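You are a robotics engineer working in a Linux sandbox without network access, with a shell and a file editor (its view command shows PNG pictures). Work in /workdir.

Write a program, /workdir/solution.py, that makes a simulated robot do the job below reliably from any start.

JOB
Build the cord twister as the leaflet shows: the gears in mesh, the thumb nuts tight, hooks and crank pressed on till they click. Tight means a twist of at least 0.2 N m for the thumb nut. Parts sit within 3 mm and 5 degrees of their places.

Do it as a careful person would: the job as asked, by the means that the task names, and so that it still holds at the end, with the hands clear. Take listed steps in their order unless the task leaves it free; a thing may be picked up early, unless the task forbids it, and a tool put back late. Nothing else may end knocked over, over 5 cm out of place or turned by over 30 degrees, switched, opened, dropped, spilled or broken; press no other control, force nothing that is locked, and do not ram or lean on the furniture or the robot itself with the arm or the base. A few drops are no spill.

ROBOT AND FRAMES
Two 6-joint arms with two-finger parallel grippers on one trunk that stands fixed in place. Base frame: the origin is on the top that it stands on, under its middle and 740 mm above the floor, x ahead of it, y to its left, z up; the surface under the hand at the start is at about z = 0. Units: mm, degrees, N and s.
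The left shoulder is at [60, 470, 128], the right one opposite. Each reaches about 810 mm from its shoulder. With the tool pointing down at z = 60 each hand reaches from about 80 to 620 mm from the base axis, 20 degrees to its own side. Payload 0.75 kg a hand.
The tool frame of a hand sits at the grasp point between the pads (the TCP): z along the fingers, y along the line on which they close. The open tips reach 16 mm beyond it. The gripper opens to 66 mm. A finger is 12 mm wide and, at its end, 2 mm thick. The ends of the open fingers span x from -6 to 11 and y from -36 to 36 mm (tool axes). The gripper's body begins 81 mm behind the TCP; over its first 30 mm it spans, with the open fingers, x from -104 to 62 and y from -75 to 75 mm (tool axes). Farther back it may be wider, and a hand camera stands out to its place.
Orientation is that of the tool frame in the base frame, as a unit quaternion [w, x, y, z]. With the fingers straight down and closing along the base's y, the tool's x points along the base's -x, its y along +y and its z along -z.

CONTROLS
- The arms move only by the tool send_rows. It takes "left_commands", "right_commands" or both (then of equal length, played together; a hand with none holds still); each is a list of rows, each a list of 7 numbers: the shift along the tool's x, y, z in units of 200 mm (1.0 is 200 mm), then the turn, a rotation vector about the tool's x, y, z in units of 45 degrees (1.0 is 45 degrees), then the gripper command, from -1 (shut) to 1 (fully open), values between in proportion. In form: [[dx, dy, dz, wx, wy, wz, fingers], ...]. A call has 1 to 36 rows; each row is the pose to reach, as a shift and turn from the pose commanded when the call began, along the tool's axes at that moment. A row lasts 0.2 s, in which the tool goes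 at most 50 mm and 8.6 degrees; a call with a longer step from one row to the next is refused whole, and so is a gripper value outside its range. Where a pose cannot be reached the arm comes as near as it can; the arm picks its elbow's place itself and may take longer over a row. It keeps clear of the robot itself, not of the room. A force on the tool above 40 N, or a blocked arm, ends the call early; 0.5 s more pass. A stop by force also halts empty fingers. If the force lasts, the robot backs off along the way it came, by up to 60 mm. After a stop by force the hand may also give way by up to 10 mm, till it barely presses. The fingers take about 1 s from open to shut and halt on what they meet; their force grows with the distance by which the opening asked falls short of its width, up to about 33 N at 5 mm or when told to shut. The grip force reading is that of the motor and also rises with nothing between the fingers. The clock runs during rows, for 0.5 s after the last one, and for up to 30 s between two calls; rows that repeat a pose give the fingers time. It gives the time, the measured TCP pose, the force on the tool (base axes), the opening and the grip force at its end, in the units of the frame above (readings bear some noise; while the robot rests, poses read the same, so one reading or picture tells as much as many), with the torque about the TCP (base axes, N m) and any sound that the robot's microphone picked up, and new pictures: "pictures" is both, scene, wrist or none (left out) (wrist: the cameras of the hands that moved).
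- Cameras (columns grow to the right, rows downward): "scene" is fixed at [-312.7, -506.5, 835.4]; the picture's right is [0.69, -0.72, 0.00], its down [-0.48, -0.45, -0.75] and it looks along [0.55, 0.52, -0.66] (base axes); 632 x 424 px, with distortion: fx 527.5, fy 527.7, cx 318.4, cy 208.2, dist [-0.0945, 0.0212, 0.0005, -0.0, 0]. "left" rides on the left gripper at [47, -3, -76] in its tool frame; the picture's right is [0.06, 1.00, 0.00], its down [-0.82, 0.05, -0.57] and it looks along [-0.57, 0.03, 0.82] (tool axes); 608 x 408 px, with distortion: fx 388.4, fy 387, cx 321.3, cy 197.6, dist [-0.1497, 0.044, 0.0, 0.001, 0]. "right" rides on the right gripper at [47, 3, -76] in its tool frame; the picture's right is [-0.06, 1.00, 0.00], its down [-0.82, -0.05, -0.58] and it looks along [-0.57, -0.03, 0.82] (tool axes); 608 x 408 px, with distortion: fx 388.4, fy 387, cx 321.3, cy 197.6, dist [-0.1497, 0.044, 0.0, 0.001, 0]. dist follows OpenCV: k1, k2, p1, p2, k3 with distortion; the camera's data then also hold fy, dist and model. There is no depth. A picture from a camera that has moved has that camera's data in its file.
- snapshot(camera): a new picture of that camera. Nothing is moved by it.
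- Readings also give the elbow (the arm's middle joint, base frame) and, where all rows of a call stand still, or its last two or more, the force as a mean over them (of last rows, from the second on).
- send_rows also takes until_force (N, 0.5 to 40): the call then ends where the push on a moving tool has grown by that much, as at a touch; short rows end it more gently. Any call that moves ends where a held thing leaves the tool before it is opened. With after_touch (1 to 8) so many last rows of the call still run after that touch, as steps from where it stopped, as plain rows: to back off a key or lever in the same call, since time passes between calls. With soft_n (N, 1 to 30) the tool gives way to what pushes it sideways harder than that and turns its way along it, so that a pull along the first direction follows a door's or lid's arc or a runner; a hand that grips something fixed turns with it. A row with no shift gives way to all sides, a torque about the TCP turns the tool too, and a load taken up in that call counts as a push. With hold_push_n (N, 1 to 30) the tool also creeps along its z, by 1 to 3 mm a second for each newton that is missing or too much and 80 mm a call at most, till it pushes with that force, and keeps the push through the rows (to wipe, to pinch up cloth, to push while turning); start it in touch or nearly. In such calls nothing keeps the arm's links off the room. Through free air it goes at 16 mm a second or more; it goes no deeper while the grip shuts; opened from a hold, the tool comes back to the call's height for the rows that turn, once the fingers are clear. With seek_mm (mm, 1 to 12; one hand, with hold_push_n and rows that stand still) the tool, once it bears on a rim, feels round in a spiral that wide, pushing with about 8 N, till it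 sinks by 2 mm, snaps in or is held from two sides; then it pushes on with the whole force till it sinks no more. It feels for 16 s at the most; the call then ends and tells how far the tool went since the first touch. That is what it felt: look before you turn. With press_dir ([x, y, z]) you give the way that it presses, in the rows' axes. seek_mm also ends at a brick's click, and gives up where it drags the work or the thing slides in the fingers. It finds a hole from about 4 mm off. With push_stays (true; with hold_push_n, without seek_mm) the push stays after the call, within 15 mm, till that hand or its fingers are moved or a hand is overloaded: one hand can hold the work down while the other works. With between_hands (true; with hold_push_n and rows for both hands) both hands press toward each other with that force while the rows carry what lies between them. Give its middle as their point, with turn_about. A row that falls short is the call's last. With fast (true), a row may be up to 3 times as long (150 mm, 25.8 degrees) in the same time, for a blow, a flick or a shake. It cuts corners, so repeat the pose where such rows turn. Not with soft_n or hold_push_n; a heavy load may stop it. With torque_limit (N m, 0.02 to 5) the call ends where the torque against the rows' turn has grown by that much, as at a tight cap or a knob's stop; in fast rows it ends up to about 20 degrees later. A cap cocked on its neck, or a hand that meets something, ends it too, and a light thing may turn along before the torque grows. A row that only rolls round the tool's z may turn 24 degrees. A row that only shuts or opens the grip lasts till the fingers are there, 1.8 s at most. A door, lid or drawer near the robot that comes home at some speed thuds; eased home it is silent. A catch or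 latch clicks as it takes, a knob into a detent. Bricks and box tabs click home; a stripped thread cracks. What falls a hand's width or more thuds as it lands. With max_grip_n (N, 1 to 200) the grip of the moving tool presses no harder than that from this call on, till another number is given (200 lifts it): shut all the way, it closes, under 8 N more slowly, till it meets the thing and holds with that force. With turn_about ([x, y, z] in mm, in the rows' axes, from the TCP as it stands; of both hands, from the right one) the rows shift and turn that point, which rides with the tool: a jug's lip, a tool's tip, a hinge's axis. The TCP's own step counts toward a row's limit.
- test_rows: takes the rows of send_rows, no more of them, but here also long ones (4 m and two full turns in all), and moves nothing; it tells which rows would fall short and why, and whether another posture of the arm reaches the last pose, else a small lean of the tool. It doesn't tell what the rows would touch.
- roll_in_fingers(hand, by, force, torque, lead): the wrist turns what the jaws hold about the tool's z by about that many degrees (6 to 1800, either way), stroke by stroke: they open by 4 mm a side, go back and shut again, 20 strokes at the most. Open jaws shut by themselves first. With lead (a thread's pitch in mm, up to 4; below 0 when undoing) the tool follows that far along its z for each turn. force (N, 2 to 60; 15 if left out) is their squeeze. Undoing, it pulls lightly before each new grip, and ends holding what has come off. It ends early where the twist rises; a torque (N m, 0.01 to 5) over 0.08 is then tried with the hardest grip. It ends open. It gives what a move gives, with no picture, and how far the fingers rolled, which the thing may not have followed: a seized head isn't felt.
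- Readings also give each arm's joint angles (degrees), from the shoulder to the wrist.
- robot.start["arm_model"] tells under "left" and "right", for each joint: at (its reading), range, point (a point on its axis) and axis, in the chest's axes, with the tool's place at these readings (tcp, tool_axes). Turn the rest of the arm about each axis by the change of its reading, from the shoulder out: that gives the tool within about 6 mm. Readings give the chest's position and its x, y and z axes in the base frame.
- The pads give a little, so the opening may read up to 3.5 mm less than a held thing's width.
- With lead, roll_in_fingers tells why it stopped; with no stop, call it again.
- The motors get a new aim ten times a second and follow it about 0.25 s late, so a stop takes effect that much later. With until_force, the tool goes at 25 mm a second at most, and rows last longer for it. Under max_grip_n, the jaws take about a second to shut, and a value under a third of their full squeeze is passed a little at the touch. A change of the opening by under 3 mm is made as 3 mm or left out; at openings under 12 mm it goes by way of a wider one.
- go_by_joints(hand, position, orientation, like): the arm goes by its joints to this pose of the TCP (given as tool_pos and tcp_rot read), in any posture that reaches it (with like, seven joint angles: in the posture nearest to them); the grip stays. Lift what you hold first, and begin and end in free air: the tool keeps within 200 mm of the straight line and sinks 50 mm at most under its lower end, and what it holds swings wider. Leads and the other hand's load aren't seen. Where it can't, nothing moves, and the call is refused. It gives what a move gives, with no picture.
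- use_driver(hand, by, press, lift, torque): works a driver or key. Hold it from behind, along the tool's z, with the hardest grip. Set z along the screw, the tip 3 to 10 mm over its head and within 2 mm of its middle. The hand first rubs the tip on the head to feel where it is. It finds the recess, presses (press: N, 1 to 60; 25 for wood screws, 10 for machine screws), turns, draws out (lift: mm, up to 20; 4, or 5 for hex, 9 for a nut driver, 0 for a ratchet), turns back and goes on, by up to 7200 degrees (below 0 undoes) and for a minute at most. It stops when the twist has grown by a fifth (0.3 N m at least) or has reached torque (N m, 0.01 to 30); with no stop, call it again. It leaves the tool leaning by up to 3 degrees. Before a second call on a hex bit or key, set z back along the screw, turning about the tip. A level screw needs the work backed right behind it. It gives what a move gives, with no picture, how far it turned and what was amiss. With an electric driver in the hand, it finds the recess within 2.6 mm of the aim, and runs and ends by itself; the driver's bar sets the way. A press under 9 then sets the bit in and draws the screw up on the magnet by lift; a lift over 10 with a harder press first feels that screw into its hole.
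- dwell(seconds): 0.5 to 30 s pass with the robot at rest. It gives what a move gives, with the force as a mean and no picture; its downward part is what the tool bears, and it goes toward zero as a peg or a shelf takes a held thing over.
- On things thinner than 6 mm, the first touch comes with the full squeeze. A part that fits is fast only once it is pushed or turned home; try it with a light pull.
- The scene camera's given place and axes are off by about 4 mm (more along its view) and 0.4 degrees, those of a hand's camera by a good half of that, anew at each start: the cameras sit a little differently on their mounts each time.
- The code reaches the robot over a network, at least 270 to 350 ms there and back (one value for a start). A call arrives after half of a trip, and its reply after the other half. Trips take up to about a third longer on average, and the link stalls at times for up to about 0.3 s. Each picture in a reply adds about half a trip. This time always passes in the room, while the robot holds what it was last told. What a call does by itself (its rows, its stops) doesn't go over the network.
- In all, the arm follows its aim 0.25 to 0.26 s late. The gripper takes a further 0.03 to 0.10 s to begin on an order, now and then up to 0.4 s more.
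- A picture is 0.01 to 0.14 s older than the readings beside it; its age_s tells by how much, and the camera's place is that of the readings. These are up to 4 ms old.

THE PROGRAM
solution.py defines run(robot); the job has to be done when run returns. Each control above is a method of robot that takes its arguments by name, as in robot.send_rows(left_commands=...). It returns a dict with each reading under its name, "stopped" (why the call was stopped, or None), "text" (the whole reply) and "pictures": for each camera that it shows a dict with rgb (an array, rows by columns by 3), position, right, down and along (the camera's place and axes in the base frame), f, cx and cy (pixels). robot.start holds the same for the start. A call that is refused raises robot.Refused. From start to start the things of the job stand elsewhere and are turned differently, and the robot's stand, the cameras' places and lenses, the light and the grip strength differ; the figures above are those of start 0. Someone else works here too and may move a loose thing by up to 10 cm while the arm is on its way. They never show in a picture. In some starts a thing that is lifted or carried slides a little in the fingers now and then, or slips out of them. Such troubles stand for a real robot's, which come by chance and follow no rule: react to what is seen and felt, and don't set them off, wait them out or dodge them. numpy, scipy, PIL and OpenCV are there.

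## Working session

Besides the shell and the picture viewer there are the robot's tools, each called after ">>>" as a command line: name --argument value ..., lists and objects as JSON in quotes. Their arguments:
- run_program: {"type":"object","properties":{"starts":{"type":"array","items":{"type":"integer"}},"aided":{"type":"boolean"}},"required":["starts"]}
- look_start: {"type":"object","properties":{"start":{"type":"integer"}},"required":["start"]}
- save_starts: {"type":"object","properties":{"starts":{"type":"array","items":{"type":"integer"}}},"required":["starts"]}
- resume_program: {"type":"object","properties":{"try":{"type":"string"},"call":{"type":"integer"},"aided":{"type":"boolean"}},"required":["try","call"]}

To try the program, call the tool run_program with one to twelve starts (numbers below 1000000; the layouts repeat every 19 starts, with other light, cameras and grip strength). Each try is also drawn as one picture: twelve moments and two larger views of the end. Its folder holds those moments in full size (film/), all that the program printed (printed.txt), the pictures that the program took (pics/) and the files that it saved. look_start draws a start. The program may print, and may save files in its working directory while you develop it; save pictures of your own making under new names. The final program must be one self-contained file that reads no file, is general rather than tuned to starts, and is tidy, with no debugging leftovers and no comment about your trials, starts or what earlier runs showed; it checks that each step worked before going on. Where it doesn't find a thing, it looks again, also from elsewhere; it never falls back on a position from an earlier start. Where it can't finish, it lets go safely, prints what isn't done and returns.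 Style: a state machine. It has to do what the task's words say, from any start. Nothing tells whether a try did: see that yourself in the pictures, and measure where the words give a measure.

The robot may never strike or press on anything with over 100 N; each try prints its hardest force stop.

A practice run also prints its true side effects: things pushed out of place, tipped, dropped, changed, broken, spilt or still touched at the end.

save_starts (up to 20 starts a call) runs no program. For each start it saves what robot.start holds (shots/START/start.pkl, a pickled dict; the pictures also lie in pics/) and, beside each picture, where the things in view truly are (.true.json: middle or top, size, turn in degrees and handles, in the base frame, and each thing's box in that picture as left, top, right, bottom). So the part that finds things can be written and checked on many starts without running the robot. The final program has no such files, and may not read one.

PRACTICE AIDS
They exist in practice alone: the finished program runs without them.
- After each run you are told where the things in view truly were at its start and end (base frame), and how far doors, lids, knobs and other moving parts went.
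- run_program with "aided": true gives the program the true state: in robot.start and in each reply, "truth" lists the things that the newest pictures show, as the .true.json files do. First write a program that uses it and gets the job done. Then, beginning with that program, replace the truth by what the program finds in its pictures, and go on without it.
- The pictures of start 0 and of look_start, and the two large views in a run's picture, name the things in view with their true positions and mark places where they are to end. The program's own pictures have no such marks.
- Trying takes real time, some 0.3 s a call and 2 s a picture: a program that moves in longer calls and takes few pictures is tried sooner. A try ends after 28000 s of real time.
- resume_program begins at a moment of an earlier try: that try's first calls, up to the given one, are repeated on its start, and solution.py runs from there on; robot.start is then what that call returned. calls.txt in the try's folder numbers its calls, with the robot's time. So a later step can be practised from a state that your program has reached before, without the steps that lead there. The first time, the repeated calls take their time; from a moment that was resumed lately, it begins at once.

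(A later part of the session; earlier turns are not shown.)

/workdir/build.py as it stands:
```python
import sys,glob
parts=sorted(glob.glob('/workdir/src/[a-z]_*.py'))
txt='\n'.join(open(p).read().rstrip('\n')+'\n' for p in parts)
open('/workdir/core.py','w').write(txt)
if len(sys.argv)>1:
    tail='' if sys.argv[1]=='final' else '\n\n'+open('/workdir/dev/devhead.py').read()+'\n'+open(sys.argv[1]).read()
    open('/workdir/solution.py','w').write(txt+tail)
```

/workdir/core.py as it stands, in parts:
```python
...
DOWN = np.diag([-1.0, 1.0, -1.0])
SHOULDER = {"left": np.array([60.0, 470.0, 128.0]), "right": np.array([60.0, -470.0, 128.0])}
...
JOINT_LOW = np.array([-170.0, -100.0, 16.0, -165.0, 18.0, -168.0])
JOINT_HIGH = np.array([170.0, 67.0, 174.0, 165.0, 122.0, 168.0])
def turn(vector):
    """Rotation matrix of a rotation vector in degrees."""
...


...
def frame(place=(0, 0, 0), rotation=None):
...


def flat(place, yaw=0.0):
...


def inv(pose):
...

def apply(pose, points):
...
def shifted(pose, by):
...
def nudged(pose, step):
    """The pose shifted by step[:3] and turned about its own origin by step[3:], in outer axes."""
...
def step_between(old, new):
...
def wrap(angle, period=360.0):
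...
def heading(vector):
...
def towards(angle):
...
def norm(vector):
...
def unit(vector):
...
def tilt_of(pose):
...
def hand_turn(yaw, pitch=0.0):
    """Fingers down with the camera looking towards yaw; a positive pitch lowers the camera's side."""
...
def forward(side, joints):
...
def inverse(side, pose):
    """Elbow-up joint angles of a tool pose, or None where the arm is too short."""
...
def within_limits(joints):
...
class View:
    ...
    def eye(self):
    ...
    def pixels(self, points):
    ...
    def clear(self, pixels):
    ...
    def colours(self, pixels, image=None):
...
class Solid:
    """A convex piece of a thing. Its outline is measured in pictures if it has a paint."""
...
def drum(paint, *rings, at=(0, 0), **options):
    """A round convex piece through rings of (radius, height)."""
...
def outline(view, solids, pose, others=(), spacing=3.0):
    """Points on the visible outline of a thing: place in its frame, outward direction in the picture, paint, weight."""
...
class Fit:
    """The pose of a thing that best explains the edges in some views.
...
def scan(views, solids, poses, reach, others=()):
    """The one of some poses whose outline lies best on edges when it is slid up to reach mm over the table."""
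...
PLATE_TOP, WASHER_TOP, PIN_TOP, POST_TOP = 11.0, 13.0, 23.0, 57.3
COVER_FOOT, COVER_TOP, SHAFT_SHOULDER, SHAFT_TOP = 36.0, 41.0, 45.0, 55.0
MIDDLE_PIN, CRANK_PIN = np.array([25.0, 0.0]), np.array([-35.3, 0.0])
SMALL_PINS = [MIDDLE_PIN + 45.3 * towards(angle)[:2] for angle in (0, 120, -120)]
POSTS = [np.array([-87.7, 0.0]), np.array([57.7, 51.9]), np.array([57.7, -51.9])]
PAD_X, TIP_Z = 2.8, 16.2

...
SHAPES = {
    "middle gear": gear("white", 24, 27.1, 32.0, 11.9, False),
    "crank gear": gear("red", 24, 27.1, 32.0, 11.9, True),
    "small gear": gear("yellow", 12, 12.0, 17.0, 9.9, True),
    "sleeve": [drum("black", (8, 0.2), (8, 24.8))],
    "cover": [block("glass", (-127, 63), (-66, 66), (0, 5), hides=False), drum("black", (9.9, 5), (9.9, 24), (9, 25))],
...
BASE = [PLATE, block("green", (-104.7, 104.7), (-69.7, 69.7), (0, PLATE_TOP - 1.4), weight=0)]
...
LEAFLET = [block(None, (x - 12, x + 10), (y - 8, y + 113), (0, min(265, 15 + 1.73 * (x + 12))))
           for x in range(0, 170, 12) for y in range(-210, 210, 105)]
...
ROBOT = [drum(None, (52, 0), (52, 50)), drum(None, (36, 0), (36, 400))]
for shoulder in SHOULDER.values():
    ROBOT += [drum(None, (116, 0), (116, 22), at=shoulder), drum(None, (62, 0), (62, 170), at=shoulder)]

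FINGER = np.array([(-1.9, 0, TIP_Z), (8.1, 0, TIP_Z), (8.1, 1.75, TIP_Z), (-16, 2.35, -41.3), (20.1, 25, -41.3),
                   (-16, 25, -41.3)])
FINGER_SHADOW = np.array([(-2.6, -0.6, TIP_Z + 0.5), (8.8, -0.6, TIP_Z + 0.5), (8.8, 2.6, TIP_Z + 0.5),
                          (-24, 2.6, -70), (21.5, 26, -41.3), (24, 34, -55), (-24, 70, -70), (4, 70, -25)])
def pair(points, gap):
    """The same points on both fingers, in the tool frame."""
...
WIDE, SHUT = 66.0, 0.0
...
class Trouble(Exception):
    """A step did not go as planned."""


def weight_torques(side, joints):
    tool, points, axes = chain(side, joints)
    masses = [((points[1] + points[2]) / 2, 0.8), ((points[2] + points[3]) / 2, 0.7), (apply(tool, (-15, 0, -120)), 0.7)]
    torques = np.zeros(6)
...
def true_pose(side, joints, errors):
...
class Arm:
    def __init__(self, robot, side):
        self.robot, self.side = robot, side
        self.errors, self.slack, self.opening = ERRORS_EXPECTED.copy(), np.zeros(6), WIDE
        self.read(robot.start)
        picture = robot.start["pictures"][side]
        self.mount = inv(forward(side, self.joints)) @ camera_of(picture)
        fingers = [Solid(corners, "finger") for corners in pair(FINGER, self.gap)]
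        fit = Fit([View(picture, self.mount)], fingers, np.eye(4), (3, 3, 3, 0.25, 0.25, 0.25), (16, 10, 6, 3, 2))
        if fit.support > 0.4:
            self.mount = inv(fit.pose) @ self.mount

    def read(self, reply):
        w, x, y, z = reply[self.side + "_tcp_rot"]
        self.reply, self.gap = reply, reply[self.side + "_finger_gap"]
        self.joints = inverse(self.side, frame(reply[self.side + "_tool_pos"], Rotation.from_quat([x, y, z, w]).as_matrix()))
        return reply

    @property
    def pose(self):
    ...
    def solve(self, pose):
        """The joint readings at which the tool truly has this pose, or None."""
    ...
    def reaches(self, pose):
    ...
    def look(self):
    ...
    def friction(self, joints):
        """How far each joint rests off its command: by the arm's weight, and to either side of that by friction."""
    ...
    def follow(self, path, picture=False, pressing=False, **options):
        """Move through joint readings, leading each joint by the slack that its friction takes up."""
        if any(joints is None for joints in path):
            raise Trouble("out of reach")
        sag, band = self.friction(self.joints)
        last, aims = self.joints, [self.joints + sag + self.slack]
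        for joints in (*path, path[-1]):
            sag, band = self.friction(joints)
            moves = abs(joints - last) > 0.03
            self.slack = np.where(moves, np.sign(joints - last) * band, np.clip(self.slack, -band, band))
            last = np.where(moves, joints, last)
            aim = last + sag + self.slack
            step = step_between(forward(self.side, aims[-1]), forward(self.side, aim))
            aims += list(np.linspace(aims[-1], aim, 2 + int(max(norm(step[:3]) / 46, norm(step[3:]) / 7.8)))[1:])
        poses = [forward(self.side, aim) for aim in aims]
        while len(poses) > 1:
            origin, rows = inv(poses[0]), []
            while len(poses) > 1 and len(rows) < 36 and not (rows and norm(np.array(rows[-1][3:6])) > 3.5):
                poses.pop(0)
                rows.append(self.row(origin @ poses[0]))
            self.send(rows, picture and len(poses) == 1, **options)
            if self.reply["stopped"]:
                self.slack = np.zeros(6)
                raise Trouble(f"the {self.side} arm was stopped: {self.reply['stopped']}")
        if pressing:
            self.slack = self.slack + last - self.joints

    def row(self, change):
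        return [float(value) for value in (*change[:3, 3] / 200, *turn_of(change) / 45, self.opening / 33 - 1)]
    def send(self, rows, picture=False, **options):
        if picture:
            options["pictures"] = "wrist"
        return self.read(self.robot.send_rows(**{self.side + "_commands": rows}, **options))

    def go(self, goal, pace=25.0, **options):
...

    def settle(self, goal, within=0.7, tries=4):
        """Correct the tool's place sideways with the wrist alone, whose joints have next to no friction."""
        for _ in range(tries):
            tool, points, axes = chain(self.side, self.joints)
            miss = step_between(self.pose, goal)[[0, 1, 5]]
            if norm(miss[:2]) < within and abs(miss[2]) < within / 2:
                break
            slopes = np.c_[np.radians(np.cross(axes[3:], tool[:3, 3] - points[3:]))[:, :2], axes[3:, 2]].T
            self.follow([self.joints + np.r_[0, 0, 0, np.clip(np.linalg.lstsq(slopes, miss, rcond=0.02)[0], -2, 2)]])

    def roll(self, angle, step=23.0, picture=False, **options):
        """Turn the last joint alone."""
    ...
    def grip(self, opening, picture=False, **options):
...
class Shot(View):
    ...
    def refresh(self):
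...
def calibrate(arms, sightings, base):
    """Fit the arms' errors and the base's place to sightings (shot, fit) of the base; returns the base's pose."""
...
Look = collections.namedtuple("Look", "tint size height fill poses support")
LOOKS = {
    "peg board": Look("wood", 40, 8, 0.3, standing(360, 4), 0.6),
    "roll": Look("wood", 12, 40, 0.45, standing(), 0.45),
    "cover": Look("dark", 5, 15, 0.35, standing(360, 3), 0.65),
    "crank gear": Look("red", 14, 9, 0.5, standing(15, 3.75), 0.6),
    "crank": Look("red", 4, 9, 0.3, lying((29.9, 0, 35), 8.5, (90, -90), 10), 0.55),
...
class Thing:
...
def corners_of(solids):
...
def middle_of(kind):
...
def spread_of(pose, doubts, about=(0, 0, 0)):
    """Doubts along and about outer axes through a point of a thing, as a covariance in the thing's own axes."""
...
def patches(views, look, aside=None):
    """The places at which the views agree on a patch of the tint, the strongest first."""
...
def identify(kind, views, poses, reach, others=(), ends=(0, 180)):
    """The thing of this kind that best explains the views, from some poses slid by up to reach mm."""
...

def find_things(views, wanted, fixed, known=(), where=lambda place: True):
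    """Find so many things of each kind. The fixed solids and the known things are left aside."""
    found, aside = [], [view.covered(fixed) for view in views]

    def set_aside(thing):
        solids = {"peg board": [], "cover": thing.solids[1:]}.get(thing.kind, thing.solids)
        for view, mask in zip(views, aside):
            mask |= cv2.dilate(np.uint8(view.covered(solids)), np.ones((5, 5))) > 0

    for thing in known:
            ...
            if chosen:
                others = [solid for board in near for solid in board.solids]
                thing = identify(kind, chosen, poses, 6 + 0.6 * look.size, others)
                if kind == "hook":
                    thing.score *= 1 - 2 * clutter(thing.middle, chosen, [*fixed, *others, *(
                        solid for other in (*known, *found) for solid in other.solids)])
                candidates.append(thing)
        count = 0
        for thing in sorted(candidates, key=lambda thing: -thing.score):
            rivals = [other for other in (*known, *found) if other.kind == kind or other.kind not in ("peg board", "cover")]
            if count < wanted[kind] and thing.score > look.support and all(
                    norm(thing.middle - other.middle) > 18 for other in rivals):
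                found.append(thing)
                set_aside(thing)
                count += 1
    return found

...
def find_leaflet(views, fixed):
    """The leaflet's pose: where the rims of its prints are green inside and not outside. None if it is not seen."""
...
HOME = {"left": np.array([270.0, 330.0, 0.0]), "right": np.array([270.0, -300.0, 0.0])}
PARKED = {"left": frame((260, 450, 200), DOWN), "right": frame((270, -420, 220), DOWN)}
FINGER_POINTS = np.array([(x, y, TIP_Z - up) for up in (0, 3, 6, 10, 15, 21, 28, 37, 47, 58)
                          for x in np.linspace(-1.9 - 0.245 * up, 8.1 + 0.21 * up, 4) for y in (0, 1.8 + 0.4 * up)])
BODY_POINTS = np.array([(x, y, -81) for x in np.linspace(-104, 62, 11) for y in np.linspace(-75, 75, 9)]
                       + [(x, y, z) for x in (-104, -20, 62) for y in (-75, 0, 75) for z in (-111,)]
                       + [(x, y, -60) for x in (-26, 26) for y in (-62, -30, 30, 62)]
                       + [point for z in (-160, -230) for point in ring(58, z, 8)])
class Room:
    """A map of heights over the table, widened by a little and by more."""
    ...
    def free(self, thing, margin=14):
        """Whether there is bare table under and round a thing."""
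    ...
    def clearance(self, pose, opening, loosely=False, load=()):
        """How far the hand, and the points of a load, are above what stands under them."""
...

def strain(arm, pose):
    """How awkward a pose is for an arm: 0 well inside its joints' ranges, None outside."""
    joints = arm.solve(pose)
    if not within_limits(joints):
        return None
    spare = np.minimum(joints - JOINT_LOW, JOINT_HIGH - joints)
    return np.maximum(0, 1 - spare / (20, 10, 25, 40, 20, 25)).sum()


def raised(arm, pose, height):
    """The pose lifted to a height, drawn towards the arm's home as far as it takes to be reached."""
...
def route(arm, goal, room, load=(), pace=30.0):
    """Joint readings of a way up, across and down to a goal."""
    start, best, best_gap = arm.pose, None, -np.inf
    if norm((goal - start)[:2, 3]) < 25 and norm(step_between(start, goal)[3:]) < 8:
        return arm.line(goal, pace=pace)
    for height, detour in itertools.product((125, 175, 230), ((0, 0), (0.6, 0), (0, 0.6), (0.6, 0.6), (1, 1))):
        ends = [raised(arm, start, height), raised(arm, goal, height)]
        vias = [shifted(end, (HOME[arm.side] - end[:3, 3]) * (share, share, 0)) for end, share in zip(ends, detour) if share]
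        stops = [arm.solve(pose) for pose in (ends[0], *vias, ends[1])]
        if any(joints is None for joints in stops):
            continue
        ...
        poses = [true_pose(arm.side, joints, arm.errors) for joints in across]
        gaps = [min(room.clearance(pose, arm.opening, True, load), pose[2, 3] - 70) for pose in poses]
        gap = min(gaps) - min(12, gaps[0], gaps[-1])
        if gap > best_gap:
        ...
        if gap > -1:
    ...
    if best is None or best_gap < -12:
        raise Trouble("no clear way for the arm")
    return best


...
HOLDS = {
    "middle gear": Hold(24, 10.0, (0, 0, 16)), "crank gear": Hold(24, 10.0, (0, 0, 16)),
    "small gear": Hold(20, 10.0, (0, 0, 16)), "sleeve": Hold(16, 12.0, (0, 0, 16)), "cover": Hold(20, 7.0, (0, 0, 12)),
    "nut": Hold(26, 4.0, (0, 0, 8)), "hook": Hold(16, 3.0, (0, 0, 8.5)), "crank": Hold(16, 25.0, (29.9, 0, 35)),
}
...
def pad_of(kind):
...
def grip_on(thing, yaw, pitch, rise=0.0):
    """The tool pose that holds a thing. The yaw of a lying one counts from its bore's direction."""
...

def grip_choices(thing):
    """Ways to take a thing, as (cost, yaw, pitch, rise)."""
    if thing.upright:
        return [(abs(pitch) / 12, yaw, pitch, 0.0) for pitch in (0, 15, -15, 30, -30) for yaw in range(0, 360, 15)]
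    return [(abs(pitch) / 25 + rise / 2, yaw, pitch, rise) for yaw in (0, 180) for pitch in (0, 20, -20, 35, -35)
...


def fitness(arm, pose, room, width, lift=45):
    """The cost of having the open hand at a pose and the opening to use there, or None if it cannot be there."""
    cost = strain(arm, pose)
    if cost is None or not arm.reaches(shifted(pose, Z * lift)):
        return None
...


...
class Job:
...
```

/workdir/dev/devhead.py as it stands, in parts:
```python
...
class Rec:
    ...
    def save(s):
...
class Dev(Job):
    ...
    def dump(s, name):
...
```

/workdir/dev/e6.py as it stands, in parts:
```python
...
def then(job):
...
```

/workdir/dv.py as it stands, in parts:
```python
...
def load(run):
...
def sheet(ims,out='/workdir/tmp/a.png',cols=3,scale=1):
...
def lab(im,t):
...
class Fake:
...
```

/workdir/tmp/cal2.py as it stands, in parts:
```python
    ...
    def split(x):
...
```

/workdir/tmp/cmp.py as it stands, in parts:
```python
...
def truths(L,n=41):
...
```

```bash
cd /workdir; cat > tmp/map2.py <<'E'
from dv import *
import re
M=pickle.load(open('runs/029_start3/map.pkl','rb'))
for name,c in (('shoulder',SHOULDER['left'][:2]),('trunk',np.zeros(2))):
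  rows=[]
  for goal,js,t in M:
    d=goal[:2,3]-c
    if norm(d)>230: continue
    m=re.search(r'row ([\d, ]+) \(row (\d+): ([^;]*); short by ([\d.]+)',t)
    if m and 'body' not in m[3]: continue
    z=0 if not m else (15+25*(18-int(m[2]))+float(m[4]) if int(m[2])>14 else 999)
    yaw=heading(np.cross(goal[:3,1],Z));pitch=(180-tilt_of(goal))*np.sign(-goal[2,0])
    rows.append((round(norm(d)),round(heading(d)),round(wrap(yaw-heading(d))),round(pitch),z))
  print(name)
  for p in (0,15,-15,30,-30,45,-45):
    R=sorted(r for r in rows if r[3]==p); print(p,' '.join('r%d/a%d/y%d:%d'%(r[0],r[1],r[2],r[4]) for r in R if name=='shoulder' and r[0]<145 or name=='trunk' and r[0]<102))
lay=pickle.load(open('tmp/layouts.pkl','rb'))
for c,lim in ((SHOULDER['left'][:2],150),(np.zeros(2),115)):
    print(sorted((round(norm(np.array(t['centre'][:2])-c)),round(heading(np.array(t['centre'][:2])-c)),k,t['name']) for k in lay for t in lay[k] if norm(np.array(t['centre'][:2])-c)<lim))
E
PYTHONPATH=$PYTHONPATH:. python3 tmp/map2.py
```

```text
shoulder
0 r115/a15/y58:103 r117/a19/y20:104 r118/a-87/y138:106 r118/a5/y164:87 r119/a-96/y-66:107 r121/a5/y154:87 r122/a-85/y-32:105 r122/a-33/y48:100 r122/a-10/y2:94 r122/a31/y-29:104 r124/a-118/y19:106 r124/a20/y-34:103 r125/a-7/y-82:100 r126/a21/y151:97 r126/a32/y34:104 r128/a-95/y146:90 r128/a-3/y161:76 r129/a-1/y-10:68 r131/a-89/y60:88 r132/a-27/y152:80 r133/a-45/y-24:70 r134/a-79/y-28:64 r134/a-3/y15:63 r135/a-79/y-44:71 r135/a18/y137:85 r136/a-53/y-119:82 r137/a4/y-2:42 r138/a-85/y3:0 r138/a-63/y157:33 r140/a-110/y65:87 r140/a1/y-24:53 r141/a-110/y27:50 r141/a-85/y45:50 r142/a-79/y33:42 r142/a-69/y68:53 r142/a-20/y140:70 r142/a-19/y149:63 r143/a-55/y100:69 r143/a35/y-124:87 r143/a37/y-1:40 r144/a14/y52:80
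15 r119/a4/y11:104 r120/a29/y-30:105 r124/a-111/y158:105 r124/a-87/y49:95 r130/a-27/y2:74 r141/a18/y47:88 r143/a38/y19:70
-15 r120/a-48/y-132:101 r122/a-86/y147:94 r123/a-41/y-71:100 r124/a8/y104:103 r125/a20/y131:103 r126/a-18/y54:100 r129/a-97/y130:95 r130/a-54/y13:94 r130/a31/y30:103 r131/a28/y-66:104 r136/a-97/y-45:78 r136/a-19/y-36:86 r138/a7/y-60:74 r140/a-45/y26:38 r141/a-17/y30:0
30 r116/a-84/y-47:999 r122/a15/y89:106 r124/a-65/y-42:999 r125/a-37/y112:102 r127/a-93/y-33:108 r127/a23/y-42:999 r128/a28/y33:113 r135/a-15/y44:90 r135/a17/y106:100 r144/a31/y-26:82
-30 r118/a-67/y10:96 r120/a-50/y-9:95 r123/a-85/y-53:101 r126/a-99/y-29:102 r127/a-109/y9:98 r134/a-57/y104:85 r137/a-97/y107:87 r139/a-98/y-10:0 r139/a39/y-17:94 r141/a-68/y69:50 r141/a11/y27:0 r143/a-92/y-30:0 r143/a4/y-17:0
45 r126/a-79/y76:96 r130/a-111/y122:103 r132/a36/y113:107 r136/a-48/y87:89 r138/a-70/y124:0
-45 r116/a-99/y-9:104 r116/a16/y-7:102 r117/a-50/y124:999 r118/a13/y4:101 r120/a-119/y-37:104 r121/a35/y69:101 r122/a-47/y55:97 r132/a-97/y11:0 r133/a-88/y75:43 r133/a-24/y56:97 r136/a-25/y-37:93 r137/a9/y28:89 r138/a-48/y8:0 r138/a-26/y30:86 r141/a33/y55:98 r142/a-101/y21:0 r142/a39/y127:999
trunk
0 r76/a-5/y21:23 r76/a78/y-134:999 r77/a-8/y-17:21 r78/a38/y-10:27 r82/a41/y13:0 r85/a-6/y26:0 r85/a31/y30:0 r85/a68/y166:999 r85/a87/y128:999 r86/a14/y-7:0 r87/a72/y163:999 r88/a29/y4:0 r88/a30/y-35:0 r89/a-22/y-72:25 r89/a54/y-159:21 r90/a22/y-174:112 r90/a47/y-61:24 r90/a50/y135:0 r91/a77/y-11:0 r91/a90/y178:999 r93/a-18/y-145:0 r93/a-2/y10:0 r95/a-12/y-32:0 r96/a34/y-19:0 r96/a45/y174:999 r97/a2/y-91:22 r97/a65/y166:999 r97/a91/y-169:68 r98/a-22/y28:0 r101/a95/y-90:20
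15 r81/a-14/y-150:0 r81/a83/y-65:99 r83/a-23/y31:44 r85/a37/y6:70 r91/a25/y9:50 r95/a45/y-101:0 r98/a75/y156:0 r101/a98/y-75:108
-15 r75/a-12/y-20:0 r76/a3/y12:0 r78/a16/y40:32 r82/a100/y83:999 r83/a-28/y13:0 r85/a-10/y-132:999 r87/a4/y14:0 r89/a3/y-36:0 r95/a-20/y-14:0 r97/a37/y-145:18 r100/a-14/y-42:0
30 r80/a3/y-2:999 r81/a-9/y-15:116 r81/a24/y-24:999 r83/a42/y152:0 r84/a-2/y-18:101 r84/a21/y-32:75 r84/a52/y5:104 r85/a72/y147:0 r85/a78/y-41:999 r88/a92/y-159:0 r91/a9/y46:94 r93/a21/y-177:0 r98/a18/y-178:0 r100/a92/y126:0
-30 r75/a31/y-10:0 r76/a58/y163:999 r89/a-25/y3:0 r92/a44/y-20:0 r93/a79/y170:999 r94/a-6/y-146:999 r94/a7/y-50:0
45 r81/a59/y171:0 r85/a-14/y46:999 r96/a-2/y-7:999 r101/a-29/y14:999
-45 r78/a55/y-31:50 r81/a-3/y42:0 r82/a68/y134:999 r84/a93/y153:999 r86/a74/y-79:21 r87/a-20/y3:0 r89/a-24/y-163:999 r92/a33/y-45:0 r96/a36/y-164:999
[(117, -19, 15, 'spacer sleeve'), (125, -57, 8, 'spacer sleeve'), (141, 0, 2, 'small gear'), (143, -1, 1, 'spacer sleeve'), (144, -84, 13, 'middle gear'), (144, 10, 14, 'middle gear'), (145, -81, 4, 'thumb nut'), (150, -55, 0, 'spacer sleeve')]
[(81, -20, 8, 'cord hook'), (93, 55, 10, 'thumb nut'), (98, 47, 13, 'cord hook'), (103, -8, 9, 'thumb nut'), (104, 60, 0, 'cord hook'), (108, 13, 14, 'cord hook'), (112, 33, 2, 'thumb nut')]
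```

```bash
cd /workdir; cat > dev/e7.py <<'E'
def run(robot):
    import re
    job = Job(robot); arm = job.left; out = []
    arm.opening = 24
    arm.go(frame((260, 300, 200), DOWN)); arm.grip(24)
    start = forward('left', arm.joints)
    cases = [('s', a, 0, p, 24, 24) for a in range(-130, 61, 5) for p in (0, -30, -45, -60)] + [('t', a, 0, p, 18, 24) for a in range(-40, 101, 10) for p in (0, -30)]
    cases += [('s', -50, y, p, z, g) for y, p, z, g in [(0, -45, 24, 66), (0, -45, 24, 10), (0, -45, 40, 24), (0, -45, 14, 24), (0, -45, 60, 24), (90, 0, 24, 24), (90, 0, 24, 66), (90, 0, 24, 0), (150, 0, 24, 24), (150, 20, 24, 24), (150, 35, 24, 24), (0, 0, 60, 24), (0, 0, 80, 24)]]
    for kind, a, y, p, z, g in cases:
        c = SHOULDER['left'] * (1, 1, 0) if kind == 's' else np.zeros(3); r0 = 100 if kind == 's' else 40
        js = [inverse('left', frame(c + r * towards(a) + Z * z, hand_turn(a + y, p))) for r in range(r0 + 90, r0 - 1, -6)]
        if any(j is None for j in js): continue
        path = list(np.linspace(arm.joints, js[0], 14)[1:]) + js[1:]
        arm.opening = g
        rows = [arm.row(inv(start) @ forward('left', j)) for j in path]
        try: o = robot.test_rows(left_commands=rows)
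        except robot.Refused as e: out.append(((kind, a, y, p, z, g), js, 'REF ' + str(e))); continue
        out.append(((kind, a, y, p, z, g), js, o['text']))
    _pickle.dump(out, open('map.pkl', 'wb'))
E
python3 build.py dev/e7.py
cat > tmp/map4.py <<'E'
from dv import *
import re
M=pickle.load(open('runs/030_start3/map.pkl','rb'));T=collections.defaultdict(list)
for (k,a,y,p,z,g),js,t in M:
    m=re.search(r'row ([\d, ]+) \(row (\d+): ([^;]*); short by ([\d.]+)',t);r0=190 if k=='s' else 130
    T[k,y,p,z,g].append('%d:%s'%(a,'-' if not m else '%d'%(r0-6*(int(m[2])-13)+float(m[4])) if 'body' in m[3] else m[3][:7]))
for k in T: print(k,' '.join(T[k]))
E
```

```text
(no output)
```

>>> run_program --starts '[3]' --aided true

```text
start 3: the program ran to its end; ended at 71 s after 200 calls; force stops 0; side effects: none; picture: runs/030_start3/film.png
truly, at the start (base frame, mm): twister base middle [272.0, 140.0, 29.0], turned -85.0 degrees; middle gear middle [222.0, 508.0, 11.0], turned -104.0 degrees; crank gear middle [211.0, 410.0, 21.0], turned 64.0 degrees; small gear middle [461.0, 243.0, 21.0], turned 106.0 degrees; spacer sleeve middle [454.0, 6.0, 13.0], turned -75.0 degrees; small gear middle [409.0, 539.0, 21.0], turned -161.0 degrees; spacer sleeve middle [282.0, 404.0, 13.0], turned -16.0 degrees; small gear middle [449.0, 306.0, 21.0], turned 15.0 degrees; spacer sleeve middle [396.0, 320.0, 13.0], turned 67.0 degrees; cover plate middle [194.0, -160.0, 13.0], turned 61.0 degrees; thumb nut middle [286.0, 354.0, 7.0], turned -171.0 degrees; cord hook middle [410.0, -144.0, 6.0], turned 2.0 degrees; thumb nut middle [387.0, 255.0, 7.0], turned 79.0 degrees; cord hook middle [428.0, 66.0, 8.0], turned -159.0 degrees; cord hook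 middle [452.0, 149.0, 8.0], turned 34.0 degrees; hand crank middle [490.0, -182.0, 9.0], turned -104.0 degrees
truly, at the end (base frame, mm): twister base middle [272.0, 140.0, 29.0], turned -85.0 degrees; middle gear middle [222.0, 508.0, 11.0], turned -104.0 degrees; crank gear middle [211.0, 410.0, 21.0], turned 64.0 degrees; small gear middle [461.0, 243.0, 21.0], turned 106.0 degrees; spacer sleeve middle [454.0, 6.0, 13.0], turned -75.0 degrees; small gear middle [409.0, 539.0, 21.0], turned -161.0 degrees; spacer sleeve middle [282.0, 404.0, 13.0], turned -16.0 degrees; small gear middle [449.0, 306.0, 21.0], turned 15.0 degrees; spacer sleeve middle [396.0, 320.0, 13.0], turned 67.0 degrees; cover plate middle [194.0, -160.0, 13.0], turned 61.0 degrees; thumb nut middle [286.0, 354.0, 7.0], turned -171.0 degrees; thumb nut middle [387.0, 255.0, 7.0], turned 79.0 degrees; cord hook middle [428.0, 66.0, 8.0], turned -159.0 degrees; thumb nut middle [122.0, 27.0, 7.0], turned -167.0 degrees; cord hook middle [452.0, 149.0, 8.0], turned 34.0 degrees; hand crank middle [490.0, -182.0, 9.0], turned -104.0 degrees
```

```bash
cd /workdir; PYTHONPATH=$PYTHONPATH:. python3 tmp/map4.py; python3 - <<'E'
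from PIL import Image
import glob
ims=[Image.open(glob.glob(f'/workdir/shots/{k}/pics/*scene.png')[0]).crop((0,100,320,330)).resize((800,575),Image.BICUBIC) for k in (15,8)]
o=Image.new('RGB',(1600,575));o.paste(ims[0],(0,0));o.paste(ims[1],(800,0));o.save('/workdir/tmp/a.png')
E
```

```text
('s', 0, 0, 24, 24) -130:159 -125:138 -120:138 -115:138 -110:139 -105:139 -100:139 -95:138 -90:137 -85:135 -80:132 -75:132 -70:135 -65:137 -60:139 -55:140 -50:141 -45:141 -40:142 -35:141 -30:141 -25:142 -20:142 -15:141 -10:141 -5:139 0:139 5:141 10:143 15:145 20:146 25:146 30:146 35:145 40:146 45:146 50:146 55:144 60:143
('s', 0, -30, 24, 24) -130:122 -125:120 -120:120 -115:120 -110:120 -105:120 -100:119 -95:118 -90:117 -85:115 -80:113 -75:112 -70:115 -65:117 -60:119 -55:121 -50:122 -45:123 -40:123 -35:123 -30:123 -25:123 -20:123 -15:122 -10:122 -5:119 0:119 5:122 10:124 15:125 20:127 25:128 30:128 35:127 40:128 45:128 50:127 55:126 60:123
('s', 0, -45, 24, 24) -130:118 -125:118 -120:118 -115:118 -110:119 -105:119 -100:118 -95:117 -90:116 -85:114 -80:111 -75:112 -70:114 -65:116 -60:118 -55:120 -50:121 -45:123 -40:123 -35:123 -30:123 -25:123 -20:122 -15:122 -10:121 -5:119 0:118 5:121 10:123 15:124 20:125 25:126 30:126 35:126 40:127 45:126 50:125 55:124 60:122
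('s', 0, -60, 24, 24) -130:118 -125:118 -120:118 -115:118 -110:118 -105:117 -100:117 -95:118 -90:116 -85:114 -80:112 -75:112 -70:114 -65:117 -60:119 -55:122 -50:123 -45:123 -40:124 -35:124 -30:124 -25:124 -20:124 -15:123 -10:122 -5:120 0:119 5:121 10:123 15:124 20:126 25:126 30:126 35:126 40:126 45:126 50:125 55:123 60:121
('t', 0, 0, 18, 24) -40:86 -30:84 -20:83 -10:81 0:80 10:81 20:83 30:86 40:90 50:91 60:89 70:88 80:joint 6 90:joint 6 100:joint 6
('t', 0, -30, 18, 24) -30:59 -20:59 -10:60 0:61 10:62 20:62 30:63 40:64 50:64 60:65 70:65 80:66 90:joint 6 100:joint 6
('s', 0, -45, 24, 66) -50:121
('s', 0, -45, 24, 10) -50:121
('s', 0, -45, 40, 24) -50:131
('s', 0, -45, 14, 24) -50:115
('s', 0, -45, 60, 24) -50:132
('s', 90, 0, 24, 24) -50:152
('s', 90, 0, 24, 66) -50:152
('s', 90, 0, 24, 0) -50:152
('s', 150, 0, 24, 24) -50:148
('s', 150, 20, 24, 24) -50:126
('s', 150, 35, 24, 24) -50:122
('s', 0, 0, 60, 24) -50:129
('s', 0, 0, 80, 24) -50:126
```

View /workdir/tmp/a.png

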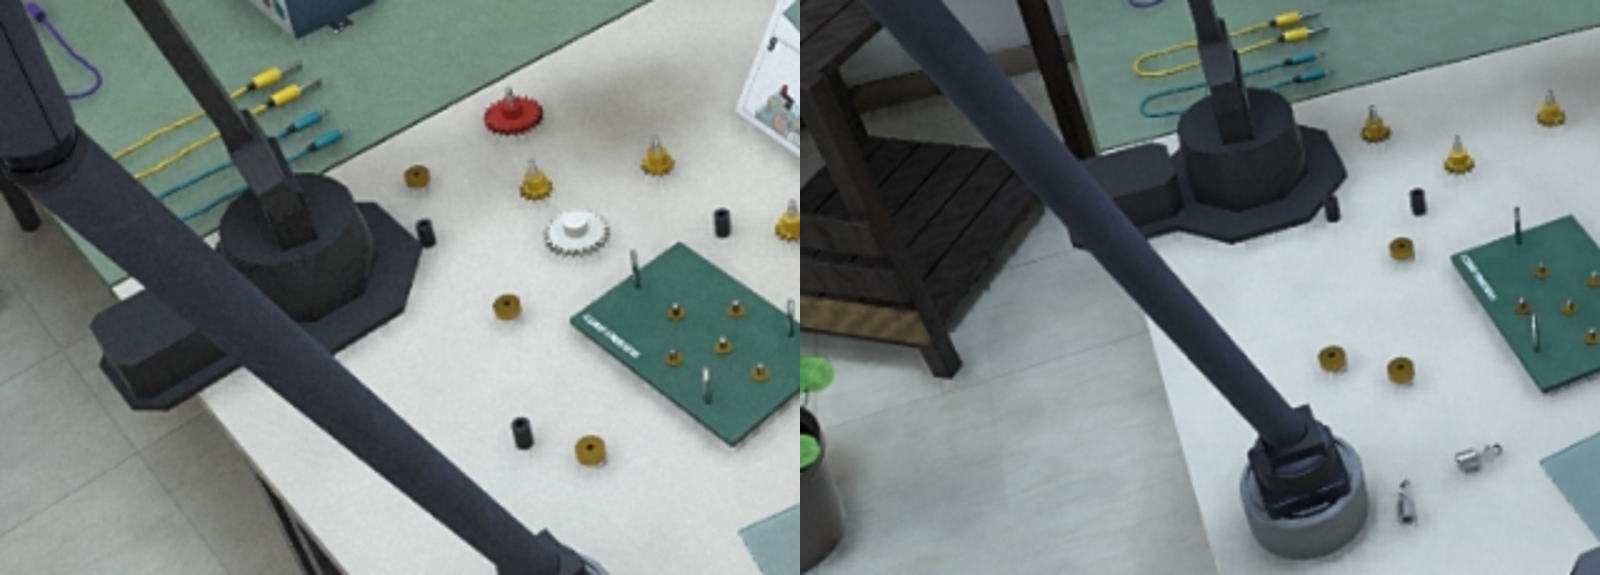

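```bash
cd /workdir; cat > tmp/sv.py <<'E'
from dv import *
import os
def survey(run):
    """calibrated survey shots of a dev run"""
    L=load(run);r=Fake(L[0]['o']);arms={k:Arm(r,k) for k in('left','right')}
    line=[l for l in open(f'runs/{run}/notes.txt') if ' things ' in l][0];n=int(line.split()[0])
    d,A,name=pickle.load(open(f'runs/{run}/state_{n}.pkl','rb'));S=[]
    for k in arms: arms[k].errors=A[k]['errors']
    for e in L[1:n+1]:
        for k in (e['o'].get('pictures') or {}):
            if k in arms and 'left_tool_pos' in e['o']: arms[k].read(e['o']);S.append(arms[k].look())
    from cmp import truths
    return arms,S,d['base'],truths(L,n+1),L
def ortho(v,x0,x1,y0,y1,z,s=2):
    g=np.stack(np.meshgrid(np.arange(x1,x0,-1/s),np.arange(y1,y0,-1/s),[z],indexing='ij'),-1)[:,:,0];p=v.pixels(g)
    im=np.uint8(np.clip(v.colours(p)*v.clear(p)[...,None]*1.3,0,255));return im,v.clear(p).mean()
if __name__=='__main__':
    arms,S,B,T,L=survey('014_start8');ims=[]
    for c,w in(((60,470),170),((0,0),170)):
        O=[ortho(v,c[0]-w,c[0]+w,c[1]-w,c[1]+w,6,1.5)+(v,) for v in S];O.sort(key=lambda o:-o[1]/(norm(o[2].eye[:2]-c)+200))
        for im,_,v in O[:3]:
            im=np.ascontiguousarray(im)
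            for r in (50,100,120): cv2.circle(im,(int(w*1.5),)*2,int(r*1.5),(255,0,255),1)
            ims.append(lab(im,v.eye.round()))
    sheet(ims,cols=3)
E
PYTHONPATH=$PYTHONPATH:. python3 tmp/sv.py
```

```text
(no output)
```

View /workdir/tmp/a.png

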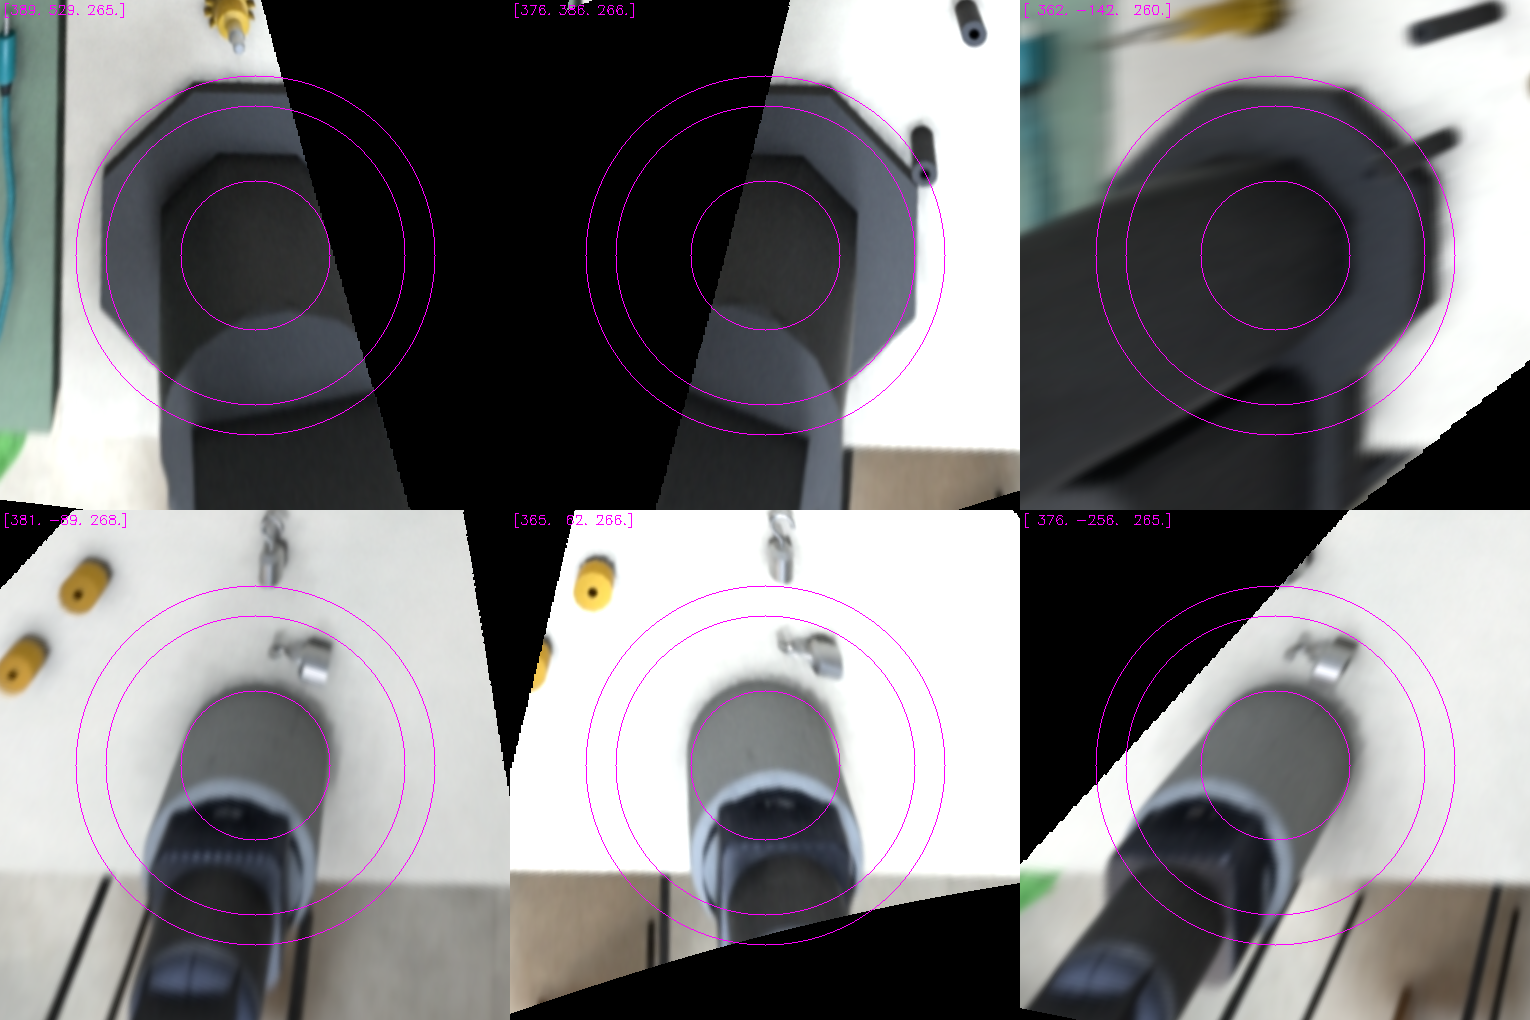

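```bash
cd /workdir; cp -r src tmp/src_old1; python3 - <<'E'
import re
def sub(path, old, new, count=1):
    t=open(path).read(); assert old in t, (path, old); open(path,'w').write(t.replace(old,new,count))
# shapes
sub('src/c_shapes.py','''for shoulder in SHOULDER.values():
    ROBOT += [drum(None, (116, 0), (116, 22), at=shoulder), drum(None, (62, 0), (62, 170), at=shoulder)]
''','''for shoulder in SHOULDER.values():
    ROBOT += [Solid([(shoulder[0] + x, shoulder[1] + side * y, z) for side in (-1, 1) for z in (0, 8)
                     for x, y in ((115, 43), (54, 102), (-39, 102), (-210, 50))]), drum(None, (70, 0), (70, 170), at=shoulder)]
# Round its feet the robot keeps its hands out of these discs: middle, radius, lower and upper face.
KEEP_OUT = [(SHOULDER["left"][:2], 117, 36, 86), (SHOULDER["right"][:2], 117, 36, 86), (np.zeros(2), 58, 36, 62)]
''')
sub('src/c_shapes.py','''MIDDLE_PIN, CRANK_PIN = np.array([25.0, 0.0]), np.array([-35.3, 0.0])
SMALL_PINS = [MIDDLE_PIN + 45.3 * towards(angle)[:2] for angle in (0, 120, -120)]
POSTS = [np.array([-87.7, 0.0]), np.array([57.7, 51.9]), np.array([57.7, -51.9])]
''','''MIDDLE_PIN, CRANK_PIN = (25.0, 0.0), (-35.3, 0.0)
SMALL_PINS = [tuple(MIDDLE_PIN + 45.3 * towards(angle)[:2]) for angle in (0, 120, -120)]
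POSTS = [(-87.7, 0.0), (57.7, 51.9), (57.7, -51.9)]
''')
sub('src/c_shapes.py','COVER_FOOT, COVER_TOP, SHAFT_SHOULDER, SHAFT_TOP = 36.0, 41.0, 45.0, 55.0','COVER_FOOT, COVER_TOP, THREAD_TOP, SHAFT_TOP = 36.0, 41.0, 47.0, 55.0\nCATCH_TOP, CATCH_FOOT = 47.0, 46.0')
# arm
sub('src/d_arm.py','''    """A step did not go as planned."""
''','''    """A step did not go as planned."""


class OutOfReach(Trouble):
    """The arm has no way to a pose."""
''')
sub('src/d_arm.py','''        self.read(robot.start)
        picture''','''        self.failures, self.clicked = [], False
        self.read(robot.start)
        picture''')
sub('src/d_arm.py','''        self.joints = inverse(self.side, frame(reply[self.side + "_tool_pos"], Rotation.from_quat([x, y, z, w]).as_matrix()))
        return reply
''','''        self.joints = inverse(self.side, frame(reply[self.side + "_tool_pos"], Rotation.from_quat([x, y, z, w]).as_matrix()))
        self.push, self.twist = reply[self.side + "_ft_force"][2], reply[self.side + "_torque"][2]
        self.clicked |= any(sound in str(reply.get("heard")) for sound in ("snap", "click"))
''')
sub('src/d_arm.py','''            raise Trouble("out of reach")''','''            raise OutOfReach(f"the {self.side} arm is too short")''')
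sub('src/d_arm.py','''            if self.reply["stopped"]:
                self.slack = np.zeros(6)
                raise Trouble(f"the {self.side} arm was stopped: {self.reply['stopped']}")
''','''            if self.reply["stopped"]:
                self.slack = np.zeros(6)
                raise Trouble(self.reply["stopped"])
            if any("out of reach" in name for name in self.reply):
                self.failures.append(true_pose(self.side, path[-1], self.errors))
                raise OutOfReach(f"the {self.side} arm fell short")
''')
sub('src/d_arm.py','''        return self.read(self.robot.send_rows(**{self.side + "_commands": rows}, **options))''','''        self.read(self.robot.send_rows(**{self.side + "_commands": rows}, **options))''')
sub('src/d_arm.py','''        """Move through joint readings, leading each joint by the slack that its friction takes up."""''','''        """Move through joint readings, leading each joint by the slack that its friction takes up.

        With pressing, the way by which the arm stays short of its goal is kept in mind for the next move.
        """''')
sub('src/d_arm.py','''    def settle(self''','''    def relax(self):
        """Stop pressing."""
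        self.follow([self.joints])

    def settle(self''')
# plan
sub('src/f_plan.py','''def strain(arm, pose):
    """How awkward a pose is for an arm: 0 well inside its joints' ranges, None outside."""
    joints = arm.solve(pose)
    if not within_limits(joints):
        return None
    spare = np.minimum(joints - JOINT_LOW, JOINT_HIGH - joints)
    return np.maximum(0, 1 - spare / (20, 10, 25, 40, 20, 25)).sum()
''','''def leeway(side, joints, opening):
    """How far the hand is from where the robot will not let it go."""
    tool, gaps = forward(side, joints), [50.0]
    for middle, radius, low, high in KEEP_OUT:
        if norm(tool[:2, 3] - middle) < radius + 150:
            points = apply(tool, np.vstack([*pair(FINGER_POINTS, opening), BODY_POINTS]))
            gaps.append(np.max([norm(points[:, :2] - middle) - radius, low - points[:, 2], points[:, 2] - high], 0).min())
    return min(gaps)


def backed(pose, height):
    """The pose lifted by a height; near the robot's feet it is drawn away from them as well."""
    for middle, radius, _, _ in KEEP_OUT:
        if norm(pose[:2, 3] - middle) < radius + 45:
            return shifted(pose, height * np.r_[0.7 * unit(pose[:2, 3] - middle), 1])
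    return shifted(pose, Z * height)


def strain(arm, pose, opening):
    """How awkward a pose is for an arm: 0 well inside its ranges, more where it has failed, None outside."""
    joints = arm.solve(pose)
    gap = leeway(arm.side, joints, opening) if within_limits(joints) else -np.inf
    if gap < -5:
        return None
    spare = np.minimum(joints - JOINT_LOW, JOINT_HIGH - joints)
    misses = [step_between(pose, failure) for failure in arm.failures]
    failures = sum(norm(miss[:3]) < 48 and norm(miss[3:]) < 20 for miss in misses)
    return np.maximum(0, 1 - spare / (20, 10, 25, 40, 20, 25)).sum() + max(0, 8 - gap) / 3 + 5 * failures
''')
sub('src/f_plan.py','''        gaps = [min(room.clearance(pose, arm.opening, True, load), pose[2, 3] - 70) for pose in poses]
''','''        gaps = [min(room.clearance(pose, arm.opening, True, load), leeway(arm.side, joints, WIDE), pose[2, 3] - 70)
                for joints, pose in zip(across, poses)]
''')
sub('src/f_plan.py','raise Trouble("no clear way for the arm")','raise OutOfReach(f"there is no clear way for the {arm.side} arm")')
sub('src/f_plan.py','for pitch in (0, 15, -15, 30, -30) for yaw in range(0, 360, 15)]','for pitch in (0, 15, -15, 30, -30, -44)\n                for yaw in range(0, 360, 15)]')
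sub('src/f_plan.py','''    cost = strain(arm, pose)
    if cost is None or not arm.reaches(shifted(pose, Z * lift)):''','''    cost = strain(arm, pose, width + 14)
    if cost is None or not arm.reaches(backed(pose, lift)):''')
sub('src/f_plan.py','''def grip_choices(thing):''','''def resting(thing):
    """The pose in which a thing would rest on the table, with its middle over the origin."""
    bore = Z if thing.upright else unit(thing.pose[:3, 2] * (1, 1, 0))
    side = unit(np.cross(bore, thing.pose[:3, 0] * (1, 1, thing.kind != "crank")))
    pose = frame(rotation=np.c_[np.cross(side, bore), side, bore])
    lowest = apply(pose, corners_of(SHAPES[thing.kind]))[:, 2].min()
    return shifted(pose, -apply(pose, middle_of(thing.kind)) * (1, 1, 0) - Z * lowest)


def grip_choices(thing):''')
# things
sub('src/e_things.py','''def find_things(views, wanted, fixed, known=(), where=lambda place: True):
    """Find so many things of each kind. The fixed solids and the known things are left aside."""''','''def find_things(views, wanted, fixed, known=(), doubt=lambda thing: 0, where=lambda place: True):
    """Find so many things of each kind, the doubted ones last. The fixed solids and the known things are left aside."""''')
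sub('src/e_things.py','key=lambda thing: -thing.score):','key=lambda thing: 0.15 * doubt(thing) - thing.score):')
E
cat > src/g_job.py <<'E'

# ---------------------------------------------------------------------------
# The job, as a state machine
# ---------------------------------------------------------------------------

# A step of the leaflet: the part, its place on the base, and the heights at which its bore meets the pin, at which
# it comes to rest by its weight, and at which it is home. The nuts are gone over twice.
Step = collections.namedtuple("Step", "kind place entry rest seat")
STEPS = ([Step("middle gear", MIDDLE_PIN, PIN_TOP, WASHER_TOP, WASHER_TOP),
          Step("crank gear", CRANK_PIN, PIN_TOP, WASHER_TOP, WASHER_TOP)]
         + [Step("small gear", pin, PIN_TOP, WASHER_TOP, WASHER_TOP) for pin in SMALL_PINS]
         + [Step("sleeve", post, POST_TOP, PLATE_TOP, PLATE_TOP) for post in POSTS]
         + [Step("cover", MIDDLE_PIN, POST_TOP, COVER_FOOT, COVER_FOOT)]
         + [Step("nut", post, POST_TOP, THREAD_TOP, COVER_TOP) for post in POSTS] * 2
         + [Step("hook", pin, SHAFT_TOP, CATCH_TOP, CATCH_FOOT) for pin in SMALL_PINS]
         + [Step("crank", CRANK_PIN, SHAFT_TOP, CATCH_TOP, CATCH_FOOT)])
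TEETH = {"middle gear": 24, "crank gear": 24, "small gear": 12}
# Where the fingertips press a part home: the height on it, their opening and the greatest force.
PRESSES = {"cover": (25.0, SHUT, 10), "hook": (18.3, 7.0, 31), "crank": (22.2, SHUT, 31)}
NUT_OPENING, TIGHT, VERY_TIGHT = 38.0, 0.26, 0.36
PATIENCE = 14

# Where the hands look from (x, y, yaw), and how they view the base (distance, yaw, angle from the vertical).
LOOKOUTS = {"left": [(300, 560, 0), (300, 380, 0), (300, 200, 0), (300, 40, 0), (330, 60, -170), (330, 200, -170),
                     (330, 380, -170), (340, 540, 165), (230, 300, 90), (400, 380, 90), (400, 500, -90),
                     (400, 230, -90), (200, 350, -90)],
            "right": [(300, -230, 0), (300, -60, 0), (330, -60, 170), (330, -230, 170), (170, -280, 90), (420, -280, 90)]}
BASE_VIEWS = {"left": [(400, -50, 45), (260, -40, 30), (240, -50, 60), (260, 40, 30), (250, 90, 20), (260, -10, 10),
                       (260, -120, 10), (240, -170, 25), (300, -90, 40)],
              "right": [(300, 70, 40), (400, 60, 45), (450, 90, 50), (380, 30, 40), (280, 70, 55), (380, 110, 50)]}
# Where a part may be put down to be taken anew, and about where each hand does so.
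SPOTS = [np.array([x, y, 0.0]) for x in range(110, 440, 25) for y in range(-155, 480, 25)]
STAGES = {"left": (240, 330, 0), "right": (220, -20, 0)}


def viewpoint(target, distance, yaw, slant):
    """The tool pose from which the hand's camera looks at a target."""
    rotation = hand_turn(yaw, slant - 35)
    return frame(np.asarray(target, float) - rotation @ (distance * np.array([-0.57, 0, 0.82]) + (47, 0, -76)), rotation)


def tips_at(point, yaw, aside):
    """The pose of the hand pointing straight down with its fingertips, aside mm along its x, at a point."""
    return frame(point - hand_turn(yaw) @ (aside, 0, TIP_Z), hand_turn(yaw))


def levelled(pose):
    return flat(pose[:3, 3] * (1, 1, 0), heading(pose[:, 0]))


class Job:
    """Each state is a method that returns the next one. A Trouble leads to recover, and too many of them to finish."""

    def __init__(self, robot):
        self.robot = robot
        self.left, self.right = Arm(robot, "left"), Arm(robot, "right")
        self.arm = self.left
        self.base = self.leaflet = None
        self.things, self.ghosts, self.built = [], [], {}
        self.done = self.surveys = self.troubles = 0
        self.base_lost = self.fast = self.direct = False
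        self.part = self.choice = self.opening = self.sighting = self.in_hand = None
        self.seat = self.seated = self.nut = self.stroke = self.turned = None

    def work(self):
        state = self.survey
        while state:
            state = self.attempt(state)
        left_over = [step.kind for step in dict.fromkeys(STEPS[self.done:])]
        print("Not done: " + ", ".join(left_over) if left_over else "The cord twister is built.")

    def attempt(self, state):
        try:
            return state()
        except (Trouble, self.robot.Refused, ValueError) as trouble:
            print(f"Step {self.done + 1}, {state.__name__}: {trouble}")
            self.troubles += 1
            if self.troubles > PATIENCE + 3:
                return None
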